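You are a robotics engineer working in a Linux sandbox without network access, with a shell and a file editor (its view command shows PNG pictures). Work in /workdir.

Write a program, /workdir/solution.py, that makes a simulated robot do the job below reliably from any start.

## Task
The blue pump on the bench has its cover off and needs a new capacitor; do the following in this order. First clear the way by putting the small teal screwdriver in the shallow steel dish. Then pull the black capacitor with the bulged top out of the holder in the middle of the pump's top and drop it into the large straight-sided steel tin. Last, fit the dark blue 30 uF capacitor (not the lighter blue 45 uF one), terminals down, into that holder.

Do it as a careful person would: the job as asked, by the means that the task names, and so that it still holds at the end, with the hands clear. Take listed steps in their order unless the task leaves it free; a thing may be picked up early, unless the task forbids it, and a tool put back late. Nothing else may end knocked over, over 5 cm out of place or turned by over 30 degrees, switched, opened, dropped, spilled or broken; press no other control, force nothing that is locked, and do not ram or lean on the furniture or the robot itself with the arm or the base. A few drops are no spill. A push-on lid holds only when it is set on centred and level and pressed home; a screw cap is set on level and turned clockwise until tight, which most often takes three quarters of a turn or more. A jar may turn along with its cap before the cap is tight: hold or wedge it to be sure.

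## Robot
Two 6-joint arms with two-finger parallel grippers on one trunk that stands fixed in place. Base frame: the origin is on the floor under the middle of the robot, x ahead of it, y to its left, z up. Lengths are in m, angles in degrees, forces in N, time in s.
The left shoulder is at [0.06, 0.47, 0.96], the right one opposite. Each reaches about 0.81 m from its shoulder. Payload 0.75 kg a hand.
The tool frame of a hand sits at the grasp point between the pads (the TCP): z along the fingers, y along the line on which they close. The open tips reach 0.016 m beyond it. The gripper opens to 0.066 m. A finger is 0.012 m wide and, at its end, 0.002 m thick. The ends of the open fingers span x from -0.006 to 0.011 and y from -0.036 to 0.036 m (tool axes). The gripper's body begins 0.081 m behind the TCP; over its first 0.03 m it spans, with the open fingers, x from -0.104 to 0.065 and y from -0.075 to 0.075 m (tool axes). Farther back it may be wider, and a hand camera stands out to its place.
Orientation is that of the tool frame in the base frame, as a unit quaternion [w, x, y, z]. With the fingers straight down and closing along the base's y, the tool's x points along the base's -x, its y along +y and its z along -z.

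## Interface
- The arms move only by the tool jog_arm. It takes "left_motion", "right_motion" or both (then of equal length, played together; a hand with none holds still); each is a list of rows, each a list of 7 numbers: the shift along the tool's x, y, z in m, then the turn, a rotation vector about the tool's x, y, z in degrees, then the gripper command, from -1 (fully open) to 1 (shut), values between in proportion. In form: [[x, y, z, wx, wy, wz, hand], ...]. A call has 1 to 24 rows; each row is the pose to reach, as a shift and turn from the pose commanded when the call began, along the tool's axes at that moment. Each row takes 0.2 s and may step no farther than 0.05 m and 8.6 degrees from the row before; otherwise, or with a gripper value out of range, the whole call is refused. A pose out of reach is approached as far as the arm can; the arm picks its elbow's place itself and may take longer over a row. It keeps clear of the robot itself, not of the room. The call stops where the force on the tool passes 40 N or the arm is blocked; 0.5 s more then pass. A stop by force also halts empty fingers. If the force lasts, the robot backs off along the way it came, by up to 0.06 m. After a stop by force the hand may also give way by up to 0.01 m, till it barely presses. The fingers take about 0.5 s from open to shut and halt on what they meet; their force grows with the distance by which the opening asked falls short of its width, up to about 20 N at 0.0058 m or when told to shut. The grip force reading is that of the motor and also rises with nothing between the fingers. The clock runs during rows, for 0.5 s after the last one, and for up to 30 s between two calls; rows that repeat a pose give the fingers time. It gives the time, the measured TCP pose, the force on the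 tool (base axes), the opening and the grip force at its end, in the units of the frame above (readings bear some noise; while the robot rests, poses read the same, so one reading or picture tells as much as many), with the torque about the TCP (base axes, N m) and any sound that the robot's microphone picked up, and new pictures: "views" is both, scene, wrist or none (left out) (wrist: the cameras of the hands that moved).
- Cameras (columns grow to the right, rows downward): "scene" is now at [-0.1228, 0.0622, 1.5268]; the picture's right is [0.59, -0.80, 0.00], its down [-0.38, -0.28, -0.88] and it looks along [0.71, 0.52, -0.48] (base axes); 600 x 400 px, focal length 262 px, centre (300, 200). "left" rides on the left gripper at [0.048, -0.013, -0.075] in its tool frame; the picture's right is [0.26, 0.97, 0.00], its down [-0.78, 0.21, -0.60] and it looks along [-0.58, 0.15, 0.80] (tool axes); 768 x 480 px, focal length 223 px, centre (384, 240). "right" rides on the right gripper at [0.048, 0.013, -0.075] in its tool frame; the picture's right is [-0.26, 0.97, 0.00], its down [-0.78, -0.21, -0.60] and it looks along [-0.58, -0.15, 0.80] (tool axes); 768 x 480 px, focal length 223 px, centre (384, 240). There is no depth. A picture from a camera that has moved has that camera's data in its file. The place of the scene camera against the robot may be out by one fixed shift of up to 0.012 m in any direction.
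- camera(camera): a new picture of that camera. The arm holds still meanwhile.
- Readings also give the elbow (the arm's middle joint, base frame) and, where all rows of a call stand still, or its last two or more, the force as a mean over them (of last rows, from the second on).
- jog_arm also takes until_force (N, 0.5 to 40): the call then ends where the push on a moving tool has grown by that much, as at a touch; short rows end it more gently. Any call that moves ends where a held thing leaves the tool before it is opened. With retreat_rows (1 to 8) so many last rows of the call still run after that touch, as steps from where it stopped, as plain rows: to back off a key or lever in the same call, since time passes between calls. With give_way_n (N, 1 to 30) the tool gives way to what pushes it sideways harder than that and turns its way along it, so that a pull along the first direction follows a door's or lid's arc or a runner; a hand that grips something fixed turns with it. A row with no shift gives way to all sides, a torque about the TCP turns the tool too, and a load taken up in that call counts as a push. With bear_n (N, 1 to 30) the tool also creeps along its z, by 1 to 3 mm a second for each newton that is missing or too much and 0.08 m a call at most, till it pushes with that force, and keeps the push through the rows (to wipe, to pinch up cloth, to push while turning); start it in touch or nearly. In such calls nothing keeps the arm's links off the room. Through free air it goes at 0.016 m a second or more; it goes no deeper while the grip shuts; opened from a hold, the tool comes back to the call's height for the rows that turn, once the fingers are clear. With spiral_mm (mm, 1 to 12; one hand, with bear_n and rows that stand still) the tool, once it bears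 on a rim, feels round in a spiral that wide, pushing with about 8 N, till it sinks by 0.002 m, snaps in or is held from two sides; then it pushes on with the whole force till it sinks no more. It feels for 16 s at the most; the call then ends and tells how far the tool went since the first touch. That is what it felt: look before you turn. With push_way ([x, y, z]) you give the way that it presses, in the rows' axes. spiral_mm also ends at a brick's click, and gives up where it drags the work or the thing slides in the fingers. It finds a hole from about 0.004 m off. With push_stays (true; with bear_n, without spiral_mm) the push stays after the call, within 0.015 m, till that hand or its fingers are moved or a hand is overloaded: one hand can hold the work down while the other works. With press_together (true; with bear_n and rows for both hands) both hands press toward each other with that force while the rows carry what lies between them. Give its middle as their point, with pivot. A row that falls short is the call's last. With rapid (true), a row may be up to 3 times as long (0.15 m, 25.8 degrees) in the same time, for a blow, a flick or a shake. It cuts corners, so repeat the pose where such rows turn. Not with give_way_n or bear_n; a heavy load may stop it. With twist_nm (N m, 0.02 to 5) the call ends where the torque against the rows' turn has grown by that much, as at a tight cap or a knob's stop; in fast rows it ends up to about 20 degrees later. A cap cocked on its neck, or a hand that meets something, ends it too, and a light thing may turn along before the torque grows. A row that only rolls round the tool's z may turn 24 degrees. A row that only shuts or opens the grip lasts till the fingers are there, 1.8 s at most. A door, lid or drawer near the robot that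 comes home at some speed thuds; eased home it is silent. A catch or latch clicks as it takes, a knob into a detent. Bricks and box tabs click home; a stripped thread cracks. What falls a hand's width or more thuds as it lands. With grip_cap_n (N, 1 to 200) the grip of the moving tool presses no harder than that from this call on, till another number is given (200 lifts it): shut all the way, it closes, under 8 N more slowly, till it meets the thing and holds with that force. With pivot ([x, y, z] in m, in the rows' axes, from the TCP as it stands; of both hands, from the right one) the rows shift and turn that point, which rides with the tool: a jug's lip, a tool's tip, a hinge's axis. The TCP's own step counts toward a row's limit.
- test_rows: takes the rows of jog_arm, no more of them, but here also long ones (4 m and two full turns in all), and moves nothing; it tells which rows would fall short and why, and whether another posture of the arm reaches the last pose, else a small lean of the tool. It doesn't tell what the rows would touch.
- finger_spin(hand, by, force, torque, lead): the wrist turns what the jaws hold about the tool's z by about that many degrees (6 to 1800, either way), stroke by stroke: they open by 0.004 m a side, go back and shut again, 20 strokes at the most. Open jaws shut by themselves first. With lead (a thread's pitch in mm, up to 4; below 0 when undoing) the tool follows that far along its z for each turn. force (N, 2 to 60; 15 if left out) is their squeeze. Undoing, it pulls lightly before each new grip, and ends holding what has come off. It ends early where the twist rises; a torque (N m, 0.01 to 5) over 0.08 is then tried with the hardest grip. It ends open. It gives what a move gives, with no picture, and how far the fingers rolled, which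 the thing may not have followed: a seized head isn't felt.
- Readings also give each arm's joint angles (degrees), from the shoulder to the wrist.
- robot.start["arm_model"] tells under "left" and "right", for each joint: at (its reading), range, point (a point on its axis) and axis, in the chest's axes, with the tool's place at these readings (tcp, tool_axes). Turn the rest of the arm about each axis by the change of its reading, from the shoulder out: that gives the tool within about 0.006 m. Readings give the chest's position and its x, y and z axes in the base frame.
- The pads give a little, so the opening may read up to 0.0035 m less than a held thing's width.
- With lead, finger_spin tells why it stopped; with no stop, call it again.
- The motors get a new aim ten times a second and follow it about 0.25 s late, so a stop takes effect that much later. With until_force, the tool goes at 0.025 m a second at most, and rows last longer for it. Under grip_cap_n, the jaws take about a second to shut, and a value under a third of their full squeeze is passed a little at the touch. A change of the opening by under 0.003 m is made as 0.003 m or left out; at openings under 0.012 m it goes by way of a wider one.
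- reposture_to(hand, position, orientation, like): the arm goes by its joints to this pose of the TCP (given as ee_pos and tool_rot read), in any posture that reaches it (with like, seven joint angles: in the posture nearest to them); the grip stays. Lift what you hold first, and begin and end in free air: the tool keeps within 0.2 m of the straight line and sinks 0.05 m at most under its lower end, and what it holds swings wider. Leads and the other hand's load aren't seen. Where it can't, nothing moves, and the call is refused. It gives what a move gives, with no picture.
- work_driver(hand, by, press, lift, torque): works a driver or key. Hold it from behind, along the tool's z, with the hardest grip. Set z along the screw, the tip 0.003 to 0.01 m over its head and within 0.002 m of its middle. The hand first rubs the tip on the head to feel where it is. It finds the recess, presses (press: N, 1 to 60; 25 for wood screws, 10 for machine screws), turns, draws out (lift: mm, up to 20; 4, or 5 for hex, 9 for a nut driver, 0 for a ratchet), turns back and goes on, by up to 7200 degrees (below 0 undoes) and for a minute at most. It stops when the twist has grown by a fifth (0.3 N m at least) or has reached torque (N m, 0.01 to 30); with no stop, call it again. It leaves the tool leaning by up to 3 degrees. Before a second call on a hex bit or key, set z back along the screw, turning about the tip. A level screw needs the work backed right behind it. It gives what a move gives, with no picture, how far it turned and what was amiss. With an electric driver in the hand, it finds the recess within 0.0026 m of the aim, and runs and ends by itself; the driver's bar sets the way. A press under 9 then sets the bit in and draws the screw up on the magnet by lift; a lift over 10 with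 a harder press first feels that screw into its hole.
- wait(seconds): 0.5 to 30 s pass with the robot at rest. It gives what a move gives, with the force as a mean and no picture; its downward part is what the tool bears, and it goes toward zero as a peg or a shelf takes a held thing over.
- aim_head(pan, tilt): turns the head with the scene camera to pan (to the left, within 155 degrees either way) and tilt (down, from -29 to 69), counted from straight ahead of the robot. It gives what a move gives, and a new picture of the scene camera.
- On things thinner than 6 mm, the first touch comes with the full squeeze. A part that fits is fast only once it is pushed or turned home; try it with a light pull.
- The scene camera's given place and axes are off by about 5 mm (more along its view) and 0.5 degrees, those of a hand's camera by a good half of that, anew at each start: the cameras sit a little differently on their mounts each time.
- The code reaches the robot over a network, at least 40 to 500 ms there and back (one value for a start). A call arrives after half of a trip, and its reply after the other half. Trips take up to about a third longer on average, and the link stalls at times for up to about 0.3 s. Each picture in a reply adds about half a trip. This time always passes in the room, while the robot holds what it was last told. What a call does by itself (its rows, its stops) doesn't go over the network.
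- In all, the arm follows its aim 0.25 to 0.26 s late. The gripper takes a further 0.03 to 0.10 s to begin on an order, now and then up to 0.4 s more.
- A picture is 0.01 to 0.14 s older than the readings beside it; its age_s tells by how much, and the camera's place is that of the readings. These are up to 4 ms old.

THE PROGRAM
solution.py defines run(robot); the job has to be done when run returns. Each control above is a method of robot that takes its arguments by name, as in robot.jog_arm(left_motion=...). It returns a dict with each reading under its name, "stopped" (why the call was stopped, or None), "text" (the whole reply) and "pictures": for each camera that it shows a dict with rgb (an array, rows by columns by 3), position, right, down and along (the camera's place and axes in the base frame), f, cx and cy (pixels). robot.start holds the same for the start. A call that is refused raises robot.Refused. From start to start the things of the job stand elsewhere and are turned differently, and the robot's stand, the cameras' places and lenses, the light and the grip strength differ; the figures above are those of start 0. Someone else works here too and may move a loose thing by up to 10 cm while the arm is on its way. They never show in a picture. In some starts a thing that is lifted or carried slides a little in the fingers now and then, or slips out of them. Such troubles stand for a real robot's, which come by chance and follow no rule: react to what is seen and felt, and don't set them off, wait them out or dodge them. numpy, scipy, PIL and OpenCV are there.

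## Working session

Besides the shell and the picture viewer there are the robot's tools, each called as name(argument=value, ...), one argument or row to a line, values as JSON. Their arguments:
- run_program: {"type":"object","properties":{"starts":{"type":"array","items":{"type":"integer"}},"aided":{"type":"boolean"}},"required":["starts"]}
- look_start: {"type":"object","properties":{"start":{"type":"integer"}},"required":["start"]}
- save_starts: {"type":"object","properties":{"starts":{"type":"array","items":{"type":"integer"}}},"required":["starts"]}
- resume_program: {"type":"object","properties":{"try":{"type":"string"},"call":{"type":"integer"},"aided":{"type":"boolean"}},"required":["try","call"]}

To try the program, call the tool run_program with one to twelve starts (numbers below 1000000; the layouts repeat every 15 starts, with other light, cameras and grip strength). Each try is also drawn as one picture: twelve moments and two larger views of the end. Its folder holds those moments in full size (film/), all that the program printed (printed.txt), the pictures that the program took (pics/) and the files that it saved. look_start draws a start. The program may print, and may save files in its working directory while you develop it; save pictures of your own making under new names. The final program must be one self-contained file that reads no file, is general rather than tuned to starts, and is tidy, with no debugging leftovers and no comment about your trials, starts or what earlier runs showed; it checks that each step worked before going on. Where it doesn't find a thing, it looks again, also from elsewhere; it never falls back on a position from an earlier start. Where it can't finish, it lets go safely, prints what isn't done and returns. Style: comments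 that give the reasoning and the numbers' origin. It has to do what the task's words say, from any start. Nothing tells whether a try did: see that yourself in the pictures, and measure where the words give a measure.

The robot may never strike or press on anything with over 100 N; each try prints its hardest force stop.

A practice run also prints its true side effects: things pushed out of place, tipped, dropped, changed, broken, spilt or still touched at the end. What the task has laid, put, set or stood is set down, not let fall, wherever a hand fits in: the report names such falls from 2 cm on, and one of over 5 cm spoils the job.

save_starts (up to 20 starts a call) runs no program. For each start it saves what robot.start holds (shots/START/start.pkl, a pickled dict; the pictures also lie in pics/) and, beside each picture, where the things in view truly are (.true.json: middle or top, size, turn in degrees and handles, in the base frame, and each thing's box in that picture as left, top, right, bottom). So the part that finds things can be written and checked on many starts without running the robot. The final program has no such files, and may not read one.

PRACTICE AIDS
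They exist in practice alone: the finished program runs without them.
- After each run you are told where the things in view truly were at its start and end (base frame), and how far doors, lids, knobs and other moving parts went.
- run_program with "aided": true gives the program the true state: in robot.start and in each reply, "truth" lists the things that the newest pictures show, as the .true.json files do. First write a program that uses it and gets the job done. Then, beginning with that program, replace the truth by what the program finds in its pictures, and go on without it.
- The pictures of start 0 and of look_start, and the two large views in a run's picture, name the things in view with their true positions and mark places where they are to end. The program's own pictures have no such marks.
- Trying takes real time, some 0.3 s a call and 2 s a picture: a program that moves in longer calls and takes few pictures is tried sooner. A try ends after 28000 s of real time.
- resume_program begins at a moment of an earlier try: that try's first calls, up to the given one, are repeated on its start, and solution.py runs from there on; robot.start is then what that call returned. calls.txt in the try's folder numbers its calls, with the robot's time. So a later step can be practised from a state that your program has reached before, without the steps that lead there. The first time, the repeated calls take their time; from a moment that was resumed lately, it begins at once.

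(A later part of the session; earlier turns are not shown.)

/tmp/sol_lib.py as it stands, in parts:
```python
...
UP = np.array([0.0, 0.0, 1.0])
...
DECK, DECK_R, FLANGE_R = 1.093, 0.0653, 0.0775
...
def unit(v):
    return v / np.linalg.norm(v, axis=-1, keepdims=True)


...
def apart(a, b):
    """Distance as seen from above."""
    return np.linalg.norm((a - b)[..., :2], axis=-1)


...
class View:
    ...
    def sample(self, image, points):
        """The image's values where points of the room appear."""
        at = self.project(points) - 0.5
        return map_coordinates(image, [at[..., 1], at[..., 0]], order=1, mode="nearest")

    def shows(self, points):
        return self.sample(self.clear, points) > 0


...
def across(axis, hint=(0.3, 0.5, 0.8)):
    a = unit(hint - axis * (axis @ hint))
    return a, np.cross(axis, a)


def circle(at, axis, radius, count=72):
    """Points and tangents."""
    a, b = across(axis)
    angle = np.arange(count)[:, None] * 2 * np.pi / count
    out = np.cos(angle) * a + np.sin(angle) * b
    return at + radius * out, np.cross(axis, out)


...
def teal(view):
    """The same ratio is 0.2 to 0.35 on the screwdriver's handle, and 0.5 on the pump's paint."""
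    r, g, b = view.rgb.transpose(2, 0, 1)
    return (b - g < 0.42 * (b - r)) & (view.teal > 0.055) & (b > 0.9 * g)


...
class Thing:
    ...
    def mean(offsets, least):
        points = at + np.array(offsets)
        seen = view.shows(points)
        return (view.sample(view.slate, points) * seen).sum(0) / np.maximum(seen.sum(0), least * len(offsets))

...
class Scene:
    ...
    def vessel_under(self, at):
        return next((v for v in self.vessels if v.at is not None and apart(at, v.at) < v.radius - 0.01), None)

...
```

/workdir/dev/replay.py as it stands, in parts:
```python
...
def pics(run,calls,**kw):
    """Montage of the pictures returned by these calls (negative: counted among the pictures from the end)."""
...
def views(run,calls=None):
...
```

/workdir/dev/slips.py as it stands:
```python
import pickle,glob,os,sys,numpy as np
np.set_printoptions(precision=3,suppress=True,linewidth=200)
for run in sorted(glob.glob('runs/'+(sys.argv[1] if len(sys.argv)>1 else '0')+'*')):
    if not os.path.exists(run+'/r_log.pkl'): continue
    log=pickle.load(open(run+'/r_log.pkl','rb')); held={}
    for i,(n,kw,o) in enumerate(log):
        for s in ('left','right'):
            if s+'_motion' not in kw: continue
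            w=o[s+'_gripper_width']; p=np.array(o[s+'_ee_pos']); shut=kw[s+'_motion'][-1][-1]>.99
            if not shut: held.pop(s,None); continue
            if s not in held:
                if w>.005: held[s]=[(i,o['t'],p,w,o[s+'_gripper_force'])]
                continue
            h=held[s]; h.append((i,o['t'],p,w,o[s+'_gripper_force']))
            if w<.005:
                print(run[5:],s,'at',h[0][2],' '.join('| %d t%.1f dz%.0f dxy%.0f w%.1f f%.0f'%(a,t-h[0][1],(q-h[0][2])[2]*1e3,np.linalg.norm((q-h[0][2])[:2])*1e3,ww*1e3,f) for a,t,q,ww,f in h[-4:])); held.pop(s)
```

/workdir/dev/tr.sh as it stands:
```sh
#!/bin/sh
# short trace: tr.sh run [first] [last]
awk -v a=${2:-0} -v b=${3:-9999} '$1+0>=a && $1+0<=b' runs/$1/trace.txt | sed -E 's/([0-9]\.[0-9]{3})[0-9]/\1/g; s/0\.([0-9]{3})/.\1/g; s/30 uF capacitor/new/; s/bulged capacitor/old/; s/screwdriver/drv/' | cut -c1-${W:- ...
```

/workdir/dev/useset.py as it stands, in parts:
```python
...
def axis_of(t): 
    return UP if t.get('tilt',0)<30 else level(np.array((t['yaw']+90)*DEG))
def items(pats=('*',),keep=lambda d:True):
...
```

run_program(
  starts=[0,2,4,5,8,9],
  aided=true,
)

```text
start 0: the program ran to its end; ended at 295 s after 151 calls; force stops 0; side effects: none; picture: runs/028_start0/film.png
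truly, at the start (base frame, m): small screwdriver middle [0.321, 0.775, 1.1], turned -135.0 degrees; nut dish middle [0.375, 0.585, 0.801], turned -53.0 degrees; bulged capacitor middle [0.318, 0.841, 1.094], turned 175.0 degrees; scrap tin middle [0.53, 0.479, 0.825], turned -46.0 degrees; new dark blue thirty microfarad capacitor middle [0.532, 0.788, 0.822], turned -93.0 degrees; blue submersible pump middle [0.292, 0.87, 0.947], turned 135.0 degrees; blue pump cord middle [0.226, 1.003, 0.897]; blue pump plug middle [0.005, 1.065, 0.95], turned 135.0 degrees
truly, at the end (base frame, m): small screwdriver middle [0.378, 0.587, 0.801], turned -79.0 degrees; nut dish middle [0.375, 0.585, 0.801], turned -53.0 degrees; bulged capacitor middle [0.52, 0.459, 0.832], turned 14.0 degrees; scrap tin middle [0.53, 0.479, 0.825], turned -46.0 degrees; new dark blue thirty microfarad capacitor middle [0.317, 0.843, 1.091], turned -98.0 degrees
truly, parts that move: vice jaw slides from 0 (shut) to 80 (open) mm: 0 at the start, 0 to 0 on the way, 0 at the end; blue pump impeller turns from 0 (shut) to 360 (open) degrees: 0 at the start, 0 to 0 on the way, 0 at the end; inner race of the new bearing turns from 0 (shut) to 360 (open) degrees: -0 at the start, -0 to -0 on the way, -0 at the end
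FAULTS [(2, 0.182)]
Trying again, as the left arm was stopped: FAULT.
All three steps are done.

start 2: the program ran to its end; ended at 338 s after 157 calls; force stops 0; side effects: none; picture: runs/028_start2/film.png
truly, at the start (base frame, m): small screwdriver middle [0.475, 0.121, 1.1], turned 180.0 degrees; nut dish middle [0.385, -0.02, 0.801], turned 90.0 degrees; bulged capacitor middle [0.52, 0.17, 1.094], turned 130.0 degrees; scrap tin middle [0.388, -0.198, 0.825], turned 20.0 degrees; new dark blue thirty microfarad capacitor middle [0.566, -0.114, 0.822], turned 161.0 degrees; vice jaw middle [0.42, -0.605, 0.85], slid to 0.0 (shut 0.0, open 0.08); blue pump cord middle [0.569, 0.35, 0.897]; vice screw bar middle [0.42, -0.68, 0.826], turned to -0.0 degrees (shut 0.0, open 200.0); blue submersible pump middle [0.522, 0.209, 0.947], turned 90.0 degrees
truly, at the end (base frame, m): small screwdriver middle [0.385, -0.023, 0.801], turned 180.0 degrees; nut dish middle [0.385, -0.02, 0.801], turned 90.0 degrees; bulged capacitor middle [0.392, -0.204, 0.829], turned 94.0 degrees; scrap tin middle [0.388, -0.198, 0.825], turned 20.0 degrees; new dark blue thirty microfarad capacitor middle [0.52, 0.17, 1.091], turned 111.0 degrees; blue pump cord middle [0.569, 0.35, 0.897]; vice jaw middle [0.42, -0.605, 0.85], slid to 0.0 (shut 0.0, open 0.08); blue submersible pump middle [0.522, 0.209, 0.947], turned 90.0 degrees; vice screw bar middle [0.42, -0.68, 0.826], turned to -0.0 degrees (shut 0.0, open 200.0)
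truly, parts that move: vice jaw slides from 0 (shut) to 80 (open) mm: 0 at the start, 0 to 0 on the way, 0 at the end; vice screw bar turns from 0 (shut) to 200 (open) degrees: -0 at the start, -0 to -0 on the way, -0 at the end; blue pump impeller turns from 0 (shut) to 360 (open) degrees: 0 at the start, 0 to 0 on the way, -0 at the end; inner race of the new bearing turns from 0 (shut) to 360 (open) degrees: -0 at the start, -0 to -0 on the way, -0 at the end
FAULTS [(2, 0.098)]
Trying again, as the right arm was stopped: FAULT.
Trying again, as the 30 uF capacitor has moved.
All three steps are done.

start 4: the program ran to its end; ended at 241 s after 144 calls; force stops 0; side effects: none; picture: runs/028_start4/film.png
truly, at the start (base frame, m): small screwdriver middle [0.525, 0.221, 1.1], turned 180.0 degrees; nut dish middle [0.435, 0.08, 0.801], turned 90.0 degrees; bulged capacitor middle [0.57, 0.27, 1.094], turned 130.0 degrees; scrap tin middle [0.476, -0.132, 0.825], turned -96.0 degrees; new dark blue thirty microfarad capacitor middle [0.575, 0.133, 0.822], turned 116.0 degrees; vice jaw middle [0.47, -0.505, 0.85], slid to 0.0 (shut 0.0, open 0.08); vice screw bar middle [0.47, -0.58, 0.826], turned to -0.0 degrees (shut 0.0, open 200.0); blue submersible pump middle [0.572, 0.309, 0.947], turned 90.0 degrees; blue pump cord middle [0.619, 0.45, 0.897]
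truly, at the end (base frame, m): small screwdriver middle [0.435, 0.08, 0.801], turned 172.0 degrees; nut dish middle [0.435, 0.08, 0.801], turned 90.0 degrees; bulged capacitor middle [0.475, -0.135, 0.829], turned 62.0 degrees; scrap tin middle [0.476, -0.132, 0.825], turned -96.0 degrees; new dark blue thirty microfarad capacitor middle [0.57, 0.268, 1.091], turned 39.0 degrees; blue pump plug middle [0.506, 0.65, 0.95], turned 90.0 degrees; vice jaw middle [0.47, -0.505, 0.85], slid to 0.0 (shut 0.0, open 0.08); blue pump cord middle [0.619, 0.45, 0.897]; blue submersible pump middle [0.572, 0.309, 0.947], turned 90.0 degrees; vice screw bar middle [0.47, -0.58, 0.826], turned to -0.0 degrees (shut 0.0, open 200.0)
truly, parts that move: vice jaw slides from 0 (shut) to 80 (open) mm: 0 at the start, 0 to 0 on the way, 0 at the end; vice screw bar turns from 0 (shut) to 200 (open) degrees: -0 at the start, -0 to -0 on the way, -0 at the end; blue pump impeller turns from 0 (shut) to 360 (open) degrees: 0 at the start, 0 to 0 on the way, -0 at the end; inner race of the new bearing turns from 0 (shut) to 360 (open) degrees: -0 at the start, -0 to -0 on the way, -0 at the end
FAULTS [(2, 0.447)]
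Trying again, as the left arm was stopped: FAULT.
All three steps are done.

start 5: the program ran to its end; ended at 1018 s after 263 calls; force stops 0; side effects: new cap is still touched; picture: runs/028_start5/film.png
truly, at the start (base frame, m): small screwdriver middle [0.321, 0.775, 1.1], turned -135.0 degrees; nut dish middle [0.344, 0.594, 0.801], turned -47.0 degrees; bulged capacitor middle [0.318, 0.841, 1.094], turned 175.0 degrees; scrap tin middle [0.522, 0.502, 0.825], turned -53.0 degrees; new dark blue thirty microfarad capacitor middle [0.503, 0.655, 0.822], turned 116.0 degrees; blue submersible pump middle [0.292, 0.87, 0.947], turned 135.0 degrees; blue pump cord middle [0.226, 1.003, 0.897]; blue pump plug middle [0.005, 1.065, 0.95], turned 135.0 degrees
truly, at the end (base frame, m): small screwdriver middle [0.31, 0.581, 0.801], turned -63.0 degrees; nut dish middle [0.343, 0.599, 0.801], turned -44.0 degrees; bulged capacitor middle [0.514, 0.515, 0.829], turned 50.0 degrees; scrap tin middle [0.527, 0.496, 0.825], turned -62.0 degrees; new dark blue thirty microfarad capacitor middle [0.413, 0.457, 1.189], turned 113.0 degrees
truly, parts that move: blue pump impeller turns from 0 (shut) to 360 (open) degrees: -0 at the start, -0 to -0 on the way, -0 at the end; vice jaw slides from 0 (shut) to 80 (open) mm: 0 at the start, 0 to 0 on the way, 0 at the end; inner race of the new bearing turns from 0 (shut) to 360 (open) degrees: -0 at the start, -0 to -0 on the way, -0 at the end
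FAULTS [(2, 0.363)]
Trying again, as the 30 uF capacitor has slid in the fingers.
Trying again, as the left arm was stopped in row 5 (left hand): the held thing left the tool; the commanded pose is now the measured one.
Trying again, as the 30 uF capacitor has moved.
Trying again, as the fingers have missed the 30 uF capacitor.
Trying again, as the 30 uF capacitor has moved.
Trying again, as the 30 uF capacitor has moved.
Trying again, as the 30 uF capacitor has moved.
Trying again, as the fingers have missed the 30 uF capacitor.
Trying again, as the left arm was stopped: FAULT.
Trying again, as the left arm was stopped in row 3 (left hand): the held thing left the tool; the commanded pose is now the measured one.
Trying again, as the 30 uF capacitor has moved.
Trying again, as a pose is out of reach.
Trying again, as no way is found to move the 30 uF capacitor.
Trying again, as no way is found to move the 30 uF capacitor.
Trying again, as no way is found to move the 30 uF capacitor.
Trying again, as no way is found to move the 30 uF capacitor.
Not done: fit the 30 uF capacitor.

start 8: the program ran to its end; ended at 567 s after 238 calls; force stops 0; side effects: none; picture: runs/028_start8/film.png
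truly, at the start (base frame, m): small screwdriver middle [0.321, 0.775, 1.1], turned -135.0 degrees; nut dish middle [0.378, 0.617, 0.801], turned 61.0 degrees; bulged capacitor middle [0.318, 0.841, 1.094], turned 175.0 degrees; scrap tin middle [0.478, 0.453, 0.825], turned 165.0 degrees; new dark blue thirty microfarad capacitor middle [0.615, 0.694, 0.822], turned -110.0 degrees
truly, at the end (base frame, m): small screwdriver middle [0.374, 0.616, 0.801], turned -95.0 degrees; nut dish middle [0.378, 0.617, 0.801], turned 61.0 degrees; bulged capacitor middle [0.462, 0.435, 0.832], turned 17.0 degrees; scrap tin middle [0.477, 0.452, 0.825], turned 165.0 degrees; new dark blue thirty microfarad capacitor middle [0.317, 0.842, 1.091], turned 21.0 degrees
truly, parts that move: blue pump impeller turns from 0 (shut) to 360 (open) degrees: -0 at the start, -0 to -0 on the way, -0 at the end; vice jaw slides from 0 (shut) to 80 (open) mm: 0 at the start, 0 to 0 on the way, 0 at the end; inner race of the new bearing turns from 0 (shut) to 360 (open) degrees: -0 at the start, -0 to -0 on the way, -0 at the end; vice screw bar turns from 0 (shut) to 200 (open) degrees: -0 at the start, -0 to -0 on the way, -0 at the end
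FAULTS [(2, 0.24)]
Trying again, as the left arm was stopped: FAULT.
Trying again, as the spot on the bench is not free.
Trying again, as the fingers have missed the 30 uF capacitor.
Trying again, as the pump's top is not seen.
All three steps are done.

start 9: the program ran to its end; ended at 1243 s after 440 calls; force stops 0; side effects: none; picture: runs/028_start9/film.png
truly, at the start (base frame, m): small screwdriver middle [0.475, 0.221, 1.1], turned 180.0 degrees; nut dish middle [0.369, 0.075, 0.801], turned -165.0 degrees; bulged capacitor middle [0.52, 0.27, 1.094], turned 130.0 degrees; scrap tin middle [0.399, -0.112, 0.825], turned 71.0 degrees; new dark blue thirty microfarad capacitor middle [0.568, 0.01, 0.822], turned -115.0 degrees; vice jaw middle [0.42, -0.505, 0.85], slid to 0.0 (shut 0.0, open 0.08); vice screw bar middle [0.42, -0.58, 0.826], turned to -0.0 degrees (shut 0.0, open 200.0); blue submersible pump middle [0.522, 0.309, 0.947], turned 90.0 degrees; blue pump cord middle [0.569, 0.45, 0.897]
truly, at the end (base frame, m): small screwdriver middle [0.371, 0.073, 0.801], turned -148.0 degrees; nut dish middle [0.369, 0.075, 0.801], turned -165.0 degrees; bulged capacitor middle [0.526, 0.27, 1.113], turned 113.0 degrees; scrap tin middle [0.399, -0.112, 0.825], turned 71.0 degrees; new dark blue thirty microfarad capacitor middle [0.568, 0.01, 0.822], turned -115.0 degrees; blue pump plug middle [0.456, 0.65, 0.95], turned 90.0 degrees; blue pump cord middle [0.569, 0.45, 0.897]; blue submersible pump middle [0.522, 0.309, 0.947], turned 90.0 degrees; vice jaw middle [0.42, -0.505, 0.85], slid to 0.0 (shut 0.0, open 0.08); vice screw bar middle [0.42, -0.58, 0.826], turned to -0.0 degrees (shut 0.0, open 200.0)
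truly, parts that move: vice jaw slides from 0 (shut) to 80 (open) mm: 0 at the start, 0 to 0 on the way, 0 at the end; vice screw bar turns from 0 (shut) to 200 (open) degrees: -0 at the start, -0 to -0 on the way, -0 at the end; blue pump impeller turns from 0 (shut) to 360 (open) degrees: 0 at the start, 0 to 0 on the way, 0 at the end
FAULTS [(2, 0.382)]
Trying again, as the left arm was stopped in row 3 (left hand): the held thing left the tool; the commanded pose is now the measured one.
Trying again, as the left arm was stopped in row 3 (left hand): the held thing left the tool; the commanded pose is now the measured one.
Trying again, as the bulged capacitor is not where it was.
Trying again, as the bulged capacitor is not where it was.
Trying again, as the bulged capacitor is not where it was.
Trying again, as the bulged capacitor is not where it was.
Trying again, as the bulged capacitor is not where it was.
Trying again, as the search did not find the bulged capacitor.
Trying again, as the bulged capacitor is not where it was.
Trying again, as the bulged capacitor is not where it was.
Trying again, as the bulged capacitor is not where it was.
Trying again, as the bulged capacitor is not where it was.
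Trying again, as the search did not find the bulged capacitor.
Trying again, as the bulged capacitor is not where it was.
Trying again, as the bulged capacitor is not where it was.
Trying again, as the bulged capacitor is not where it was.
Not done: drop the bulged capacitor into the tin; fit the 30 uF capacitor.
```

```bash
cd /workdir && W=230 dev/tr.sh 028_start9 30 135 | grep -v "^[0-9]* deck" | head -70; python3 dev/slips.py 028
```

```text
30 holder old 0.92 [-.000 .000 -.002] [.002 .004 1.000]
30 plan 1.52 0.70 0.83 left 40.00 0.00  True [.403 -.122 .785] 0.03 -84.00
32 holder old 0.79 [.000 -.000 -.003] [.004 .010 .999]
34 holder old 0.84 [-.000 -.000 -.003] [.008 .019 .999]
39 load 0.73 [-.020 .003 .021] [.769 -.019 -.638]
39 slid -0.68
40 plan 1.09 None 1.09 left 39.70 0.00  True [.403 -.122 .785] 0.03 -35.07
41 trouble the left arm was stopped in row 3 (left hand): the held thing left the tool; the commanded pose is now the measured one
44 holder old 0.36 [-.017 -.000 .005] [-.001 -.007 1.000]
44 old ((0.69 [.491 .237 1.133] [.000 .000 1.000]) (0.55 [.511 .233 1.113] [-.984 .173 .000]) (0.44 [.467 .301 1.113] [.766 .642 .000]) (0.37 [.435 .249 1.113] [.342 .939 .000]))
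44 old 7 (0.67 [.487 .238 1.143] [.054 -.019 .998])
44 plan 1.51 0.68 0.83 left 40.00 0.00  True [.403 -.122 .785] 0.03 -84.00
46 holder old 0.33 [-.009 -.001 .053] [-.000 .006 1.000]
46 old ((0.62 [.484 .237 1.133] [.000 .000 1.000]) (0.48 [.520 .229 1.113] [-.984 .173 .000]) (0.46 [.560 .293 1.113] [-.766 .642 .000]) (0.40 [.444 .273 1.113] [.342 .939 .000]))
46 old 7 (0.75 [.489 .238 1.132] [.004 -.005 1.000])
46 plan 1.55 0.67 0.88 left 40.00 0.00  True [.403 -.122 .785] 0.03 -84.00
48 holder old 0.83 [-.027 -.014 .041] [-.011 -.000 .999]
48 old ((0.62 [.493 .238 1.133] [.000 .000 1.000]) (0.41 [.465 .234 1.113] [-.342 .939 .000]) (0.40 [.429 .226 1.133] [.000 .000 1.000]) (0.38 [.517 .230 1.113] [-.984 .173 .000]))
48 old 6 (0.69 [.489 .239 1.133] [-.005 -.000 1.000])
50 holder old 0.85 [-.027 -.014 .041] [-.017 .021 .999]
50 old ((0.58 [.488 .239 1.133] [.000 .000 1.000]) (0.47 [.524 .211 1.113] [.642 .766 .000]) (0.43 [.560 .283 1.113] [-.766 .642 .000]) (0.36 [.488 .235 1.113] [.866 .500 .000]))
50 old 8 (0.66 [.488 .239 1.133] [-.005 .007 1.000])
55 load 0.78 [-.021 .003 .022] [.763 -.008 -.645]
55 slid -0.91
55 plan 1.12 None 1.12 left 40.24 0.00  True [.403 -.122 .785] 0.03 -35.58
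56 trouble the left arm was stopped in row 3 (left hand): the held thing left the tool; the commanded pose is now the measured one
59 holder old 0.62 [-.014 -.001 -.002] [-.001 -.004 1.000]
59 old ((0.61 [.534 .256 1.113] [.939 .342 .000]) (0.44 [.434 .252 1.113] [.000 1.000 .000]) (0.43 [.450 .308 1.113] [.984 .173 .000]) (0.42 [.498 .256 1.133] [.000 .000 1.000]))
59 old 5 (0.66 [.556 .257 1.087] [.934 .356 -.004])
59 plan 3.98 0.87 3.11 left -48.00 0.00  True [.403 -.122 .785] 0.10 -36.00
61 holder old 0.65 [.027 .009 -.009] [.002 .004 1.000]
61 old ((0.53 [.532 .258 1.113] [.939 .342 .000]) (0.50 [.508 .246 1.133] [.000 .000 1.000]) (0.41 [.448 .226 1.113] [-.342 .939 .000]) (0.40 [.464 .206 1.133] [.000 .000 1.000]))
61 old 8 (0.50 [.538 .260 1.105] [.947 .320 .004])
61 old ()
61 old 2 (0.13 [.533 .253 1.113] [.934 .355 .000])
61 trouble the old is not where it was
63 holder old 0.63 [-.016 -.000 -.000] [-.001 -.007 1.000]
63 old ((0.62 [.534 .256 1.113] [.939 .342 .000]) (0.47 [.450 .308 1.113] [.984 .173 .000]) (0.41 [.434 .252 1.113] [.000 1.000 .000]) (0.43 [.518 .252 1.133] [.000 .000 1.000]))
63 old 5 (0.66 [.556 .256 1.088] [.934 .356 -.004])
63 plan 4.48 1.20 3.29 left -48.00 0.00  True [.403 -.122 .785] 0.10 -36.00
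65 holder old 0.46 [.032 .005 .002] [-.004 .009 .999]
65 old ((0.61 [.525 .254 1.133] [.000 .000 1.000]) (0.57 [.533 .258 1.113] [.939 .342 .000]) (0.47 [.449 .242 1.113] [-.173 .984 .000]) (0.41 [.477 .198 1.113] [-.939 .342 .000]))
65 old 7 (0.56 [.538 .258 1.110] [-.935 -.352 -.002])
65 old ()
65 old 2 (0.30 [.537 .257 1.111] [-.934 -.356 .001])
65 trouble the old is not where it was
67 holder old 0.62 [-.013 -.001 -.003] [-.000 -.007 1.000]
67 old ((0.42 [.434 .252 1.113] [.000 1.000 .000]) (0.44 [.450 .308 1.113] [.984 .173 .000]) (0.37 [.458 .208 1.113] [-.642 .766 .000]) (0.36 [.518 .192 1.113] [.939 .342 .000]))
67 old 7 (0.32 [.459 .310 1.088] [.985 .168 -.004])
67 old ((0.39 [.262 .116 .820] [.000 .000 1.000]) (0.32 [.426 .044 .800] [.342 .939 .000]) (0.31 [.422 .048 .812] [.342 .939 .000]) (0.32 [.318 .012 .800] [-.642 .766 .000]))
67 old 7 (0.36 [.260 .123 .808] [.021 .013 .999])
71 old ((0.47 [.246 .232 .800] [1.000 .000 .000]) (0.41 [.274 .232 .820] [.000 .000 1.000]) (0.43 [.274 .100 .820] [.000 .000 1.000]) (0.38 [.270 .088 .800] [.939 .342 .000]))
71 old 6 (0.50 [.246 .229 .789] [.999 .019 .000])
76 holder old 0.32 [-.003 .005 .052] [.021 .020 .999]
76 old ((0.51 [.470 .308 1.133] [.000 .000 1.000]) (0.41 [.486 .340 1.113] [-.342 .939 .000]) (0.35 [.458 .232 1.113] [-.500 .866 .000]) (0.33 [.458 .288 1.113] [.642 .766 .000]))
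76 old 6 (0.23 [.454 .289 1.135] [-.641 -.767 .003])
76 old ((0.42 [.254 .252 .800] [1.000 .000 .000]) (0.41 [.266 .256 .820] [.000 .000 1.000]) (0.39 [.282 .124 .820] [.000 .000 1.000]) (0.36 [.278 .120 .800] [.173 .984 .000]))
76 old 6 (0.49 [.245 .249 .788] [.999 .012 -.001])
81 holder old 0.42 [-.007 -.002 .051] [.006 -.063 .998]
81 old ((0.45 [.454 .268 1.133] [.000 .000 1.000]) (0.40 [.446 .252 1.113] [.000 1.000 .000]) (0.36 [.450 .228 1.133] [.000 .000 1.000]) (0.35 [.474 .204 1.113] [-.866 .500 .000]))
81 old 5 (0.30 [.459 .269 1.136] [-.011 .005 .999])
81 old ((0.45 [.254 .220 .800] [-.984 .173 .000]) (0.38 [.270 .084 .820] [.000 .000 1.000]) (0.35 [.278 .216 .820] [.000 .000 1.000]) (0.37 [.266 .068 .800] [.984 .173 .000]))
81 old 6 (0.42 [.270 .070 .800] [-.988 -.151 -.007])
84 old ((0.57 [.250 .220 .800] [.984 .173 .000]) (0.52 [.266 .228 .820] [.000 .000 1.000]) (0.49 [.282 .156 .820] [.000 .000 1.000]) (0.47 [.418 .020 .800] [.642 .766 .000]))
84 old 6 (0.51 [.278 .228 .833] [-.000 .048 .998])
86 tin 0.97 1.00 [.392 -.125 .869]
86 in vessel old 0.00
86 old ((0.58 [.674 -.043 .800] [-.866 .500 .000]) (0.50 [.274 .128 .820] [.000 .000 1.000]) (0.44 [.270 .132 .800] [.642 .766 .000]) (0.45 [.290 .028 .800] [-.500 .866 .000]))
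86 old 5 (0.36 [.275 .124 .817] [-.003 -.050 .998])
89 old ((0.51 [.234 .316 .800] [.866 .500 .000]) (0.48 [.254 .324 .820] [.000 .000 1.000]) (0.45 [.286 .260 .820] [.000 .000 1.000]) (0.39 [.258 .248 .800] [.984 .173 .000]))
028_start0 left at [0.538 0.784 0.853] | 66 t0.0 dz0 dxy0 w38.9 f20 | 67 t1.2 dz20 dxy1 w38.9 f20 | 68 t2.0 dz29 dxy1 w38.9 f20 | 70 t6.1 dz181 dxy31 w0.0 f16
028_start2 right at [ 0.565 -0.117  0.851] | 72 t0.0 dz0 dxy0 w38.6 f33 | 73 t1.5 dz20 dxy2 w38.6 f33 | 74 t2.8 dz30 dxy1 w38.6 f33 | 76 t7.7 dz55 dxy42 w0.0 f26
028_start4 left at [0.569 0.142 0.835] | 63 t1.2 dz27 dxy1 w38.6 f33 | 65 t7.0 dz87 dxy73 w38.6 f33 | 66 t11.2 dz291 dxy140 w38.6 f33 | 67 t15.2 dz387 dxy143 w0.0 f26
028_start5 left at [0.508 0.662 0.849] | 80 t0.0 dz0 dxy0 w38.6 f32 | 81 t1.4 dz27 dxy1 w38.6 f34 | 83 t4.4 dz142 dxy60 w0.0 f26
028_start5 left at [0.584 0.6   0.802] | 198 t1.3 dz12 dxy6 w41.4 f33 | 199 t2.5 dz30 dxy2 w41.4 f33 | 201 t5.8 dz252 dxy131 w41.4 f33 | 202 t10.0 dz268 dxy141 w0.0 f26
028_start5 left at [0.462 0.618 0.81 ] | 222 t0.0 dz0 dxy0 w38.9 f33 | 223 t1.7 dz14 dxy8 w0.0 f24
028_start8 left at [0.616 0.692 0.85 ] | 64 t1.5 dz18 dxy3 w38.5 f33 | 65 t2.9 dz29 dxy1 w38.5 f33 | 67 t5.8 dz152 dxy2 w38.5 f33 | 68 t9.4 dz205 dxy55 w0.0 f26
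028_start9 left at [0.519 0.261 1.131] | 37 t0.0 dz0 dxy0 w39.2 f33 | 38 t1.4 dz30 dxy1 w39.2 f33 | 40 t3.1 dz54 dxy3 w39.2 f34 | 41 t5.2 dz123 dxy47 w0.0 f24
028_start9 left at [0.49  0.245 1.176] | 53 t0.0 dz0 dxy0 w39.2 f33 | 54 t1.5 dz26 dxy1 w39.2 f33 | 56 t4.0 dz96 dxy48 w0.0 f26
```

```bash
cd /workdir && python3 - <<'E'
from dev.replay import *
pics('runs/028_start9',[59,61,65,76],cols=2)
E
```

```text
(no output)
```

View /workdir/pics/m.png

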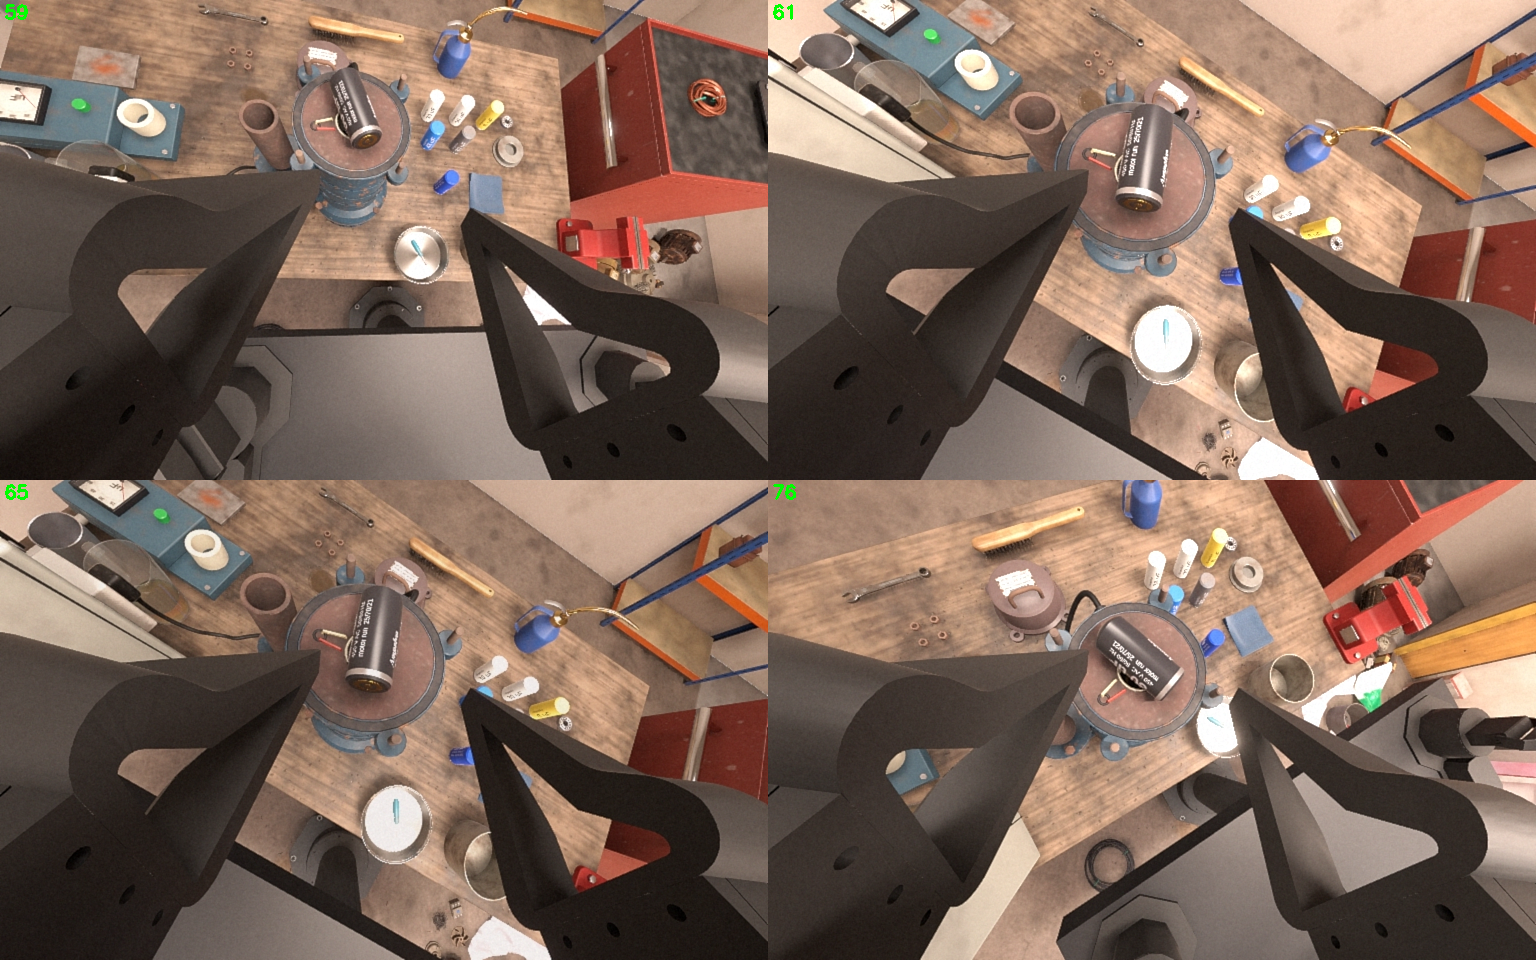

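```bash
cd /workdir && cat dev/lib.py | head -60; cat dev/t50.py; cat dev/mkset.py; cat dev/useset.py; ls sets | wc -l
```

```text
import glob,sys,types
sys.path.insert(0,'/workdir')
src=''.join(open(f).read() for f in sorted(glob.glob('/workdir/parts/*.py')))
import os
open('/tmp/sl%d'%os.getpid(),'w').write(src); os.replace('/tmp/sl%d'%os.getpid(),'/tmp/sol_lib.py')
sys.path.insert(0,'/tmp')
from sol_lib import *
from dev.data import *
from dev.mont import mont
np.set_printoptions(precision=2,suppress=True,linewidth=200)
class Fake:
    def __init__(s,start): s.start=start
def hand_view(d,opening=.066,grow=.002):
    a=Arm(Fake(d['start']),d['side']); sh=a.hand_shape(opening)[14:]
    sh=a.hand_shape(opening); sh=sh[sh[:,2]>-.07]
    return View(d['pic'],np.c_[d['p']+sh[:,:3]@d['R'].T,sh[:,3]+grow])
def draw(v,pts,col=(0,255,0),img=None,s=1):
    img=cv2.resize(np.clip(v.rgb,0,255).astype(np.uint8),None,fx=s,fy=s,interpolation=cv2.INTER_CUBIC) if img is None else img
    for x,y in v.project(np.reshape(pts,(-1,3)))*s:
        if abs(x)<1e4 and abs(y)<1e4: cv2.circle(img,(int(x),int(y)),1,col,-1)
    return img
"""spot() of the old cap on the labelled sets"""
from dev.useset import *
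import time
def fallen(d): t=d['T'][OLD]; return t['centre'][2]<.87 and d['o'][d['side']+'_gripper_width']>.05
rng=np.random.default_rng(0); tt=[]
for job,v,d in items(sys.argv[1:] or ('*',),keep=fallen):
    t=d['T'][OLD]; c=np.array(t['centre']); dist=np.linalg.norm(c-v.eye); th=job.old; N=[]
    job.note=lambda *a:N.append(a); job.learn=lambda view,pose,h,n:view.on_level(view.project(pose.at),h)
    wp=False
    if v.eye[2]>DECK+.05:
        with suppress(Trouble): job.learn=lambda *a:Scene.learn(job,*a); job.see_deck(v); wp=True
    intin=job.vessel_under(c) is job.tin; vis=dist<.42 and v.shows(outline(v,th,c,axis_of(t))[0]).mean()>.7
    def tell(p):
        fit=[a[2].fit for a in N if len(a)==3 and isinstance(a[2],Pose)]; sh=[a[2] for a in N if a[0]=='in vessel']; N.clear()
        s=('f%.2f'%fit[-1] if fit else '')+(' share %.2f'%sh[0] if sh else '')
        if p is None: return 'none '+s
        return '%s %dmm %ddeg '%('ok' if apart(p.at,c)<.03 else 'FALSE',apart(p.at,c)*1e3,np.arccos(min(abs(p.axis@axis_of(t)),1))/DEG)+s
    t0=time.process_time(); a=tell(job.spot(v,th,at_height(c+rng.normal(size=3)*.05,.9),.7,wp)); tt.append(time.process_time()-t0); b=''
    if vis and not intin:
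        th.pose=Pose(c+rng.normal(size=3)*.004,axis_of(t)); b=tell(job.spot(v,th,th.pose.at,.14,False))
    if vis or not a.startswith('none') or 'share' in a and float(a.split()[-1])>.02: print(v.tag,'d%.2f'%dist,'tin'*intin+'dish'*(job.vessel_under(c) is job.dish),'vis'*int(vis),'|',a,'|',b)
print(np.mean(tt),np.max(tt))
"""Collects hand pictures of aided runs with the truth and the calibration of that moment -> sets/RUN.pkl"""
from dev.replay import *
import re
os.makedirs('sets',exist_ok=True)
for run in sys.argv[1:]:
    log=pickle.load(open('runs/'+run+'/r_log.pkl','rb')); offs={}
    for l in open('runs/'+run+'/trace.txt'):
        w=l.split()
        if len(w)>2 and w[1]=='deck' and float(w[2])>.55: offs[int(w[0])]=np.array(re.findall(r'\[([^\]]*)\]',l)[-1].split(),float)*DEG
    arms={s:Arm(Fake(log[0][2]),s) for s in ('left','right')}; T={}; out=[]; got=[]
    for i,(n,kw,o) in enumerate(log):
        now={t['name']:t for t in o.get('truth') or []}; T.update(now)
        if 'left_ee_pos' in o: last=o; [a.read(o) for a in arms.values()]
        if n=='camera':
            arm=arms[kw['camera']]
            if i in offs: arm.offsets=offs[i]; arm.read(last)
            v=View(o['pictures'][arm.side],(),arm); key=np.r_[v.eye,v.axes[2]*.1,*[T[k]['centre'] for k in ('bulged capacitor',CAP) if k in T]]
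            if any(len(k)==len(key) and np.abs(k-key).max()<.015 for k in got): continue
            got.append(key)
            out.append(dict(i=i,run=run,o={k:x for k,x in {**last,**o}.items() if k!='truth'},side=arm.side,offsets=arm.offsets.copy(),casts=list(arm.casts),T=dict(T),now=set(now)))
    start={k:x for k,x in log[0][2].items() if k not in('pictures','truth')}
    pickle.dump((start,out),open('sets/'+run+'.pkl','wb')); print(run,len(out))
from dev.lib import *
import pickle,glob
from dev.rec import fmt
OLD='bulged capacitor'
def axis_of(t): 
    return UP if t.get('tilt',0)<30 else level(np.array((t['yaw']+90)*DEG))
def items(pats=('*',),keep=lambda d:True):
    for f in sorted(sum((glob.glob('/workdir/sets/%s.pkl'%p) for p in pats),[])):
        start,out=pickle.load(open(f,'rb')); first={}
        for d in out:
            for k,t in d['T'].items(): first.setdefault(k,t)
        for d in out:
            T=d['T']={**first,**d['T']}
            if not keep(d): continue
            job=Job(Fake(start)); arm=job.arms[d['side']=='right']; arm.offsets=d['offsets']; arm.casts=d['casts'][:-1]
            for a in job.arms: a.read(d['o'])
            job.deck=at_height(first[OLD]['centre'],DECK); job.yaw=np.array((first[OLD]['yaw']-130)*DEG)
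            job.dish.at=at_height(T['nut dish']['centre'],DISH_TOP); job.tin.at=at_height(T['scrap tin']['centre'],TIN_TOP)
            job.old.last=job.deck
            v=View(d['o']['pictures'][arm.side],arm.blockers(),arm); v.tag='%s:%d'%(d['run'][1:].replace('_start','/'),d['i'])
            yield job,v,d
def crop(v,img,c,size=200,half=.085,text='',pts=()):
    d=np.linalg.norm(c-v.eye); x,y=v.project(c); h=half*v.f/d; s=size/2/h
    M=np.array([[s,0,size/2-s*(x-.5)],[0,s,size/2-s*(y-.5)]]); img=np.clip(img,0,255).astype(np.uint8)
    a=cv2.warpAffine(img if img.ndim==3 else cv2.cvtColor(img,cv2.COLOR_GRAY2RGB),M,(size,size),flags=cv2.INTER_LINEAR)
    for P,col in pts:
        for u,w in (v.project(P)-[x,y])*s+size/2:
            if abs(u)<1e4 and abs(w)<1e4: cv2.circle(a,(int(u),int(w)),1,col,-1)
    cv2.putText(a,text,(2,12),0,.42,(0,255,0),1); return a
10
```

```bash
cd /workdir && python3 - <<'E'
from dev.replay import *
ims=[]
for v in views('runs/028_start9',[44,59,61,65,76]):
    c=(slice(40,280),slice(250,500))
    ims.append(np.hstack([v.rgb[c].clip(0,255).astype(np.uint8),np.dstack([(v.slate[c]*255).astype(np.uint8)]*3),np.dstack([((v.soot[c]+3.2)*150).clip(0,255).astype(np.uint8)]*3),np.dstack([((v.red[c]+.1)*900).clip(0,255).astype(np.uint8)]*3),np.dstack([((-v.teal[c]+.05)*1200).clip(0,255).astype(np.uint8)]*3)]))
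cv2.imwrite('pics/m.png',np.vstack(ims)[...,::-1])
E
```

```text
(no output)
```

View /workdir/pics/m.png

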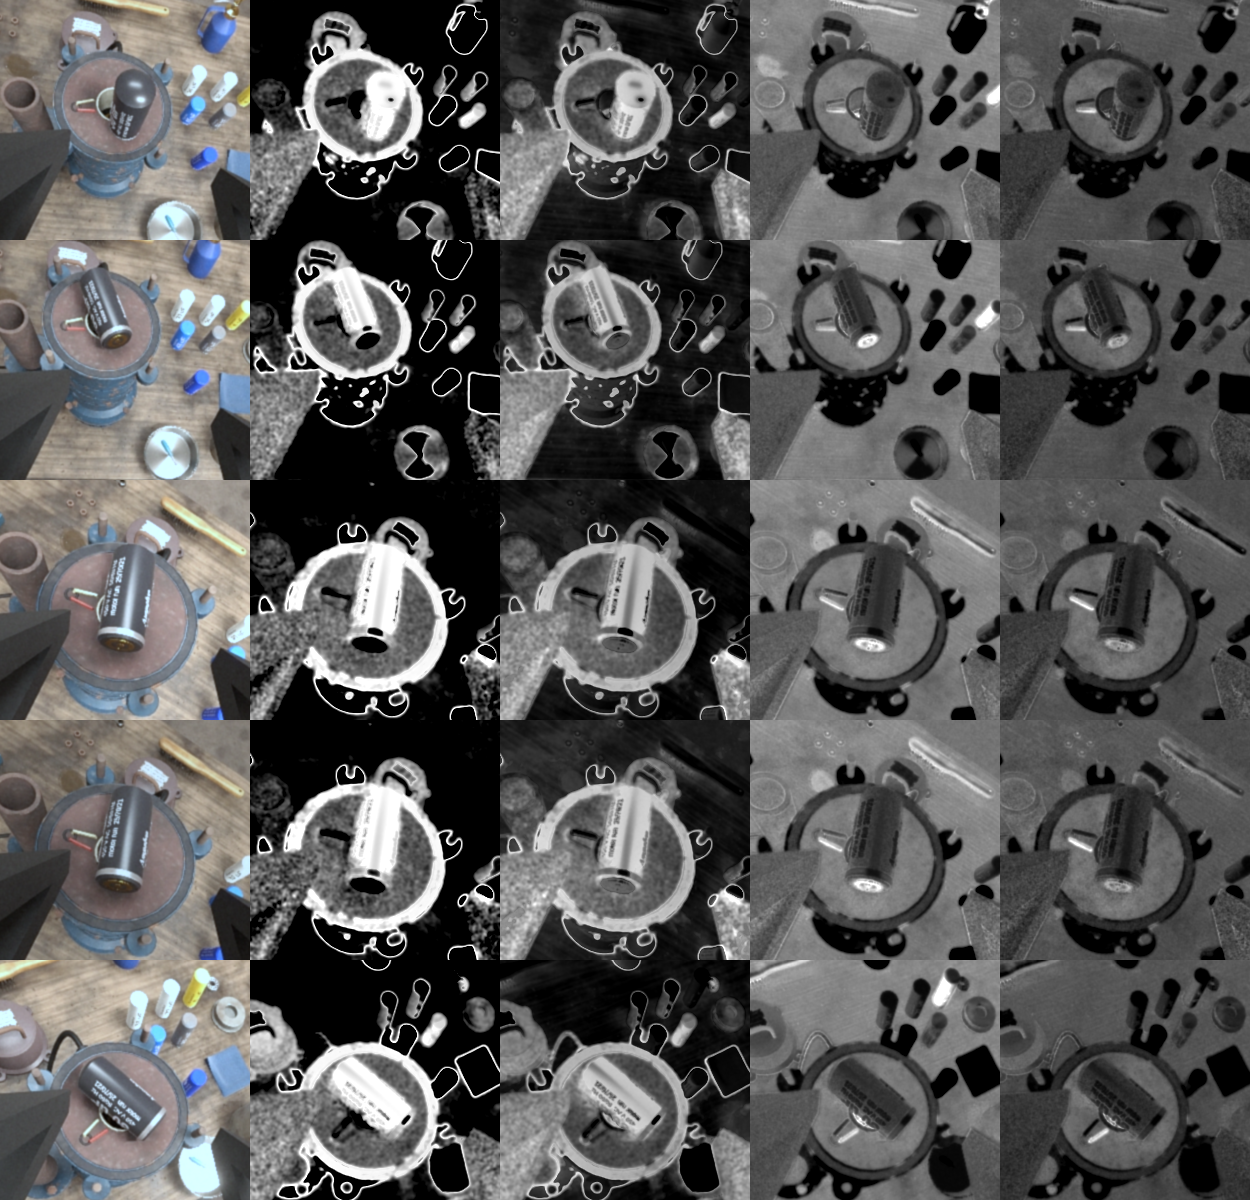

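```bash
cd /workdir && df -h . | tail -1; ls sets; python3 -m dev.mkset 027_start0 027_start1 027_start12 027_start3 027_start6 028_start0 028_start2 028_start4 028_start5 028_start8 028_start9; du -sh sets runs
```

```text
/dev/vda        252G  7.7G   74G  10% /
025_start10.pkl
025_start13.pkl
025_start6.pkl
025_start7.pkl
026_start0.pkl
026_start1.pkl
026_start10.pkl
026_start12.pkl
026_start3.pkl
026_start6.pkl
027_start0 35
027_start1 36
027_start12 35
027_start3 59
027_start6 33
028_start0 35
028_start2 35
028_start4 36
028_start5 47
028_start8 41
028_start9 40
764M	sets
5.4G	runs
```

```bash
cd /workdir && cat > dev/t60.py <<'E'
"""tones of the old cap's side vs the deck"""
from dev.useset import *
for job,v,d in items(keep=lambda d:d['o'][d['side']+'_gripper_width']>.05 and OLD in d['now']):
    t=d['T'][OLD]; c=np.array(t['centre']); dist=np.linalg.norm(c-v.eye)
    if dist>.36 or job.vessel_under(c) is job.tin: continue
    where='holder' if apart(c,job.deck)<.008 and t.get('tilt',0)<10 else 'deck' if c[2]>1 else 'dish' if job.vessel_under(c) else 'bench'
    ax=axis_of(t); s=unit(v.eye-c); n=across(ax,s)[0]; side=np.cross(ax,n)
    hs=np.linspace(.01 if where=='holder' else -.025,.03,7)
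    P=np.array([c+h*ax+.02*(np.cos(a)*n+np.sin(a)*side) for h in hs for a in np.linspace(-.7,.7,7)])
    if v.shows(P).mean()<.9: continue
    g=cv2.GaussianBlur(v.teal,(0,0),1); r=cv2.GaussianBlur(v.red,(0,0),1)
    out='%s %s d%.2f cap teal %s red %s'%(v.tag,where,dist,np.percentile(v.sample(g,P),(10,50,90))*100,np.percentile(v.sample(r,P),(10,50,90))*100)
    if v.eye[2]>DECK+.06 and apart(v.eye,job.deck)<.25:
        Q=circle(job.deck,UP,.05)[0]; Q=Q[v.shows(Q)]
        if len(Q)>30: out+=' | deck teal %.1f red %.1f slate %.2f'%(np.percentile(v.sample(g,Q),35)*100,np.percentile(v.sample(r,Q),65)*100,np.percentile(v.sample(v.slate,Q),35))
    print(out)
E
python3 -m dev.t60 > /tmp/t60.txt; for w in holder deck dish bench; do grep " $w d" /tmp/t60.txt | awk 'NR%3==1' | head -22; done | sed -E 's/([0-9]\.[0-9])[0-9]/\1/g; s/ +/ /g'
```

```text
25/10:5 holder d0.2 cap teal [-0.7 0.0 1.7] red [-4.1 -1.9 -0.7] | deck teal -3.6 red 2.9 slate 0.5
25/10:38 holder d0.1 cap teal [-1.5 -0.4 1.5] red [-3.5 -1.0 1.2] | deck teal -3.7 red 3.3 slate 0.4
25/13:7 holder d0.2 cap teal [-0.3 0.3 1.0] red [-3.2 -2.5 -1.1] | deck teal -4.1 red 4.4 slate 0.2
25/13:40 holder d0.1 cap teal [-3.9 -0.1 0.9] red [-2.1 0.5 3.9] | deck teal -4.2 red 4.3 slate 0.3
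25/6:5 holder d0.2 cap teal [-3.5 -1.5 -0.2] red [-0.4 2.4 4.3] | deck teal -4.7 red 5.1 slate 0.1
25/6:37 holder d0.1 cap teal [-1.9 0.5 1.2] red [-3.5 -2.6 1.1] | deck teal -4.4 red 4.7 slate 0.2
25/7:7 holder d0.2 cap teal [-0.7 0.0 1.5] red [-1.8 -0.8 0.0] | deck teal -4.0 red 4.1 slate 0.3
25/7:38 holder d0.1 cap teal [-4.5 -3.4 -0.1] red [0.8 3.8 4.8] | deck teal -3.5 red 3.5 slate 0.4
26/0:34 holder d0.2 cap teal [-1.6 0.3 1.3 ] red [-3.5 -2.2 0.7] | deck teal -4.3 red 4.5 slate 0.3
26/1:5 holder d0.2 cap teal [-3.4 -1.4 -0.1 ] red [-1.1 1.7 4.6] | deck teal -4.8 red 5.3 slate 0.1
26/1:37 holder d0.1 cap teal [-2.9 -1.3 0.5] red [-1.7 0.9 4.0] | deck teal -4.2 red 4.4 slate 0.3
26/10:7 holder d0.2 cap teal [-1.6 0.9 2.2] red [-4.9 -3.5 0.6] | deck teal -3.6 red 2.9 slate 0.5
26/10:43 holder d0.1 cap teal [-1.9 -1.2 0.3] red [-2.3 1.7 2.2] | deck teal -4.0 red 3.8 slate 0.4
26/12:15 holder d0.2 cap teal [-1.3 -0.6 -0.2 ] red [-1.4 -0.8 0.8] | deck teal -4.6 red 5.2 slate 0.1
26/12:68 holder d0.1 cap teal [-1.3 -0.2 0.4] red [-0.4 2.0 3.2] | deck teal -4.6 red 4.9 slate 0.2
26/3:16 holder d0.2 cap teal [-1.5 0.1 1.0] red [-3.4 -2.2 1.1] | deck teal -4.4 red 4.8 slate 0.2
26/3:64 holder d0.1 cap teal [-1.1 -0.5 0.4] red [-2.5 -1.5 -0.6] | deck teal -4.6 red 5.0 slate 0.3
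26/6:7 holder d0.2 cap teal [-1.1 -0.1 0.6] red [-2.4 -1.7 -0.0] | deck teal -4.6 red 5.2 slate 0.1
26/6:42 holder d0.1 cap teal [-1.6 0.6 1.2] red [-3.9 -2.9 0.7] | deck teal -4.3 red 4.7 slate 0.2
27/0:7 holder d0.2 cap teal [-1.3 0.4 1.4] red [-3.7 -2.8 0.6] | deck teal -4.3 red 4.3 slate 0.3
27/0:36 holder d0.1 cap teal [-2.2 -1.2 0.2] red [-1. 1.8 3.5] | deck teal -4.6 red 4.7 slate 0.3
27/0:76 holder d0.2 cap teal [-1.5 -0.2 1.3 ] red [-3.6 -1.1 1.5] | deck teal -4.1 red 4.1 slate 0.3
28/9:44 deck d0.2 cap teal [-2.9 0.2 1.3] red [-3.9 -0.5 2.9] | deck teal -2.2 red 1.8 slate 0.4
28/9:50 deck d0.1 cap teal [-4.2 -2.0 1.1] red [-4.1 1.1 3.9] | deck teal -2.0 red 1.5 slate 0.5
28/9:71 deck d0.2 cap teal [-3.9 0.9 1.9] red [-4.8 -3. 4.3] | deck teal -3.0 red 2.9 slate 0.4
28/9:123 deck d0.2 cap teal [-1.8 1.3 2.7] red [-5.8 -3.9 1.6 ] | deck teal -3.0 red 2.8 slate 0.4
25/13:86 dish d0.2 cap teal [1.3 1.5 1.9] red [-4.7 -4.3 -2.1]
26/12:114 dish d0.2 cap teal [0.4 1.5 2.5] red [-3.6 -3.0 -1.7 ]
26/6:61 dish d0.2 cap teal [0.6 0.9 1.1] red [-3.5 -2.7 -1.1]
26/6:88 dish d0.2 cap teal [0.7 1.0 1.2] red [-3.2 -2.5 -1.3 ]
27/12:74 dish d0.2 cap teal [0.8 1.8 2.7] red [-4.4 -3.7 -3.0]
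27/12:83 dish d0.2 cap teal [1.9 2.5 3.7] red [-5.6 -4.7 -3.4]
27/12:97 dish d0.2 cap teal [1.4 2.2 3.3 ] red [-5.3 -4.4 -3.6]
25/7:63 bench d0.2 cap teal [-2.4 1.3 2.3] red [-4.6 -4.0 4.8]
26/0:71 bench d0.2 cap teal [0.7 1.4 1.9] red [-4.2 -3.7 -3.3]
26/1:53 bench d0.2 cap teal [-2.6 -0.3 0.8] red [-1.9 0.0 3.7]
26/1:106 bench d0.2 cap teal [-2.5 -2.3 -2.1] red [4.3 4.7 5.1]
26/1:154 bench d0.1 cap teal [-1.2 -0.3 1.0] red [-3.1 -1. 0.7]
26/1:320 bench d0.1 cap teal [-3.4 -1.0 0.3] red [-1.1 0.9 6.7]
26/10:60 bench d0.2 cap teal [-1.2 1.5 2.6] red [-6.5 -5.2 1.9]
26/3:82 bench d0.3 cap teal [-1.0 1.6 1.9] red [-4.1 -3.6 1.3]
26/3:91 bench d0.1 cap teal [-2.3 0.2 1.6] red [-4.6 -2. 4.9 ]
27/0:103 bench d0.2 cap teal [-0.2 1.2 1.8] red [-5.0 -4.2 -0.7]
27/0:128 bench d0.1 cap teal [0.1 1.1 1.7] red [-5.0 -4.2 -1.7]
27/1:61 bench d0.1 cap teal [-2.5 -0.3 0.8] red [-2.0 -0.7 3.8]
27/3:75 bench d0.2 cap teal [-0.3 1.1 1.8] red [-4.4 -3.4 -1.1]
27/3:118 bench d0.3 cap teal [0.6 1.4 1.9] red [-4.5 -4.2 -3.6]
27/3:265 bench d0.3 cap teal [-1.0 0.9 2. ] red [-4.5 -3.1 1.6]
27/3:338 bench d0.1 cap teal [0.9 1.8 2.6] red [-5.8 -4.7 -4.0]
```

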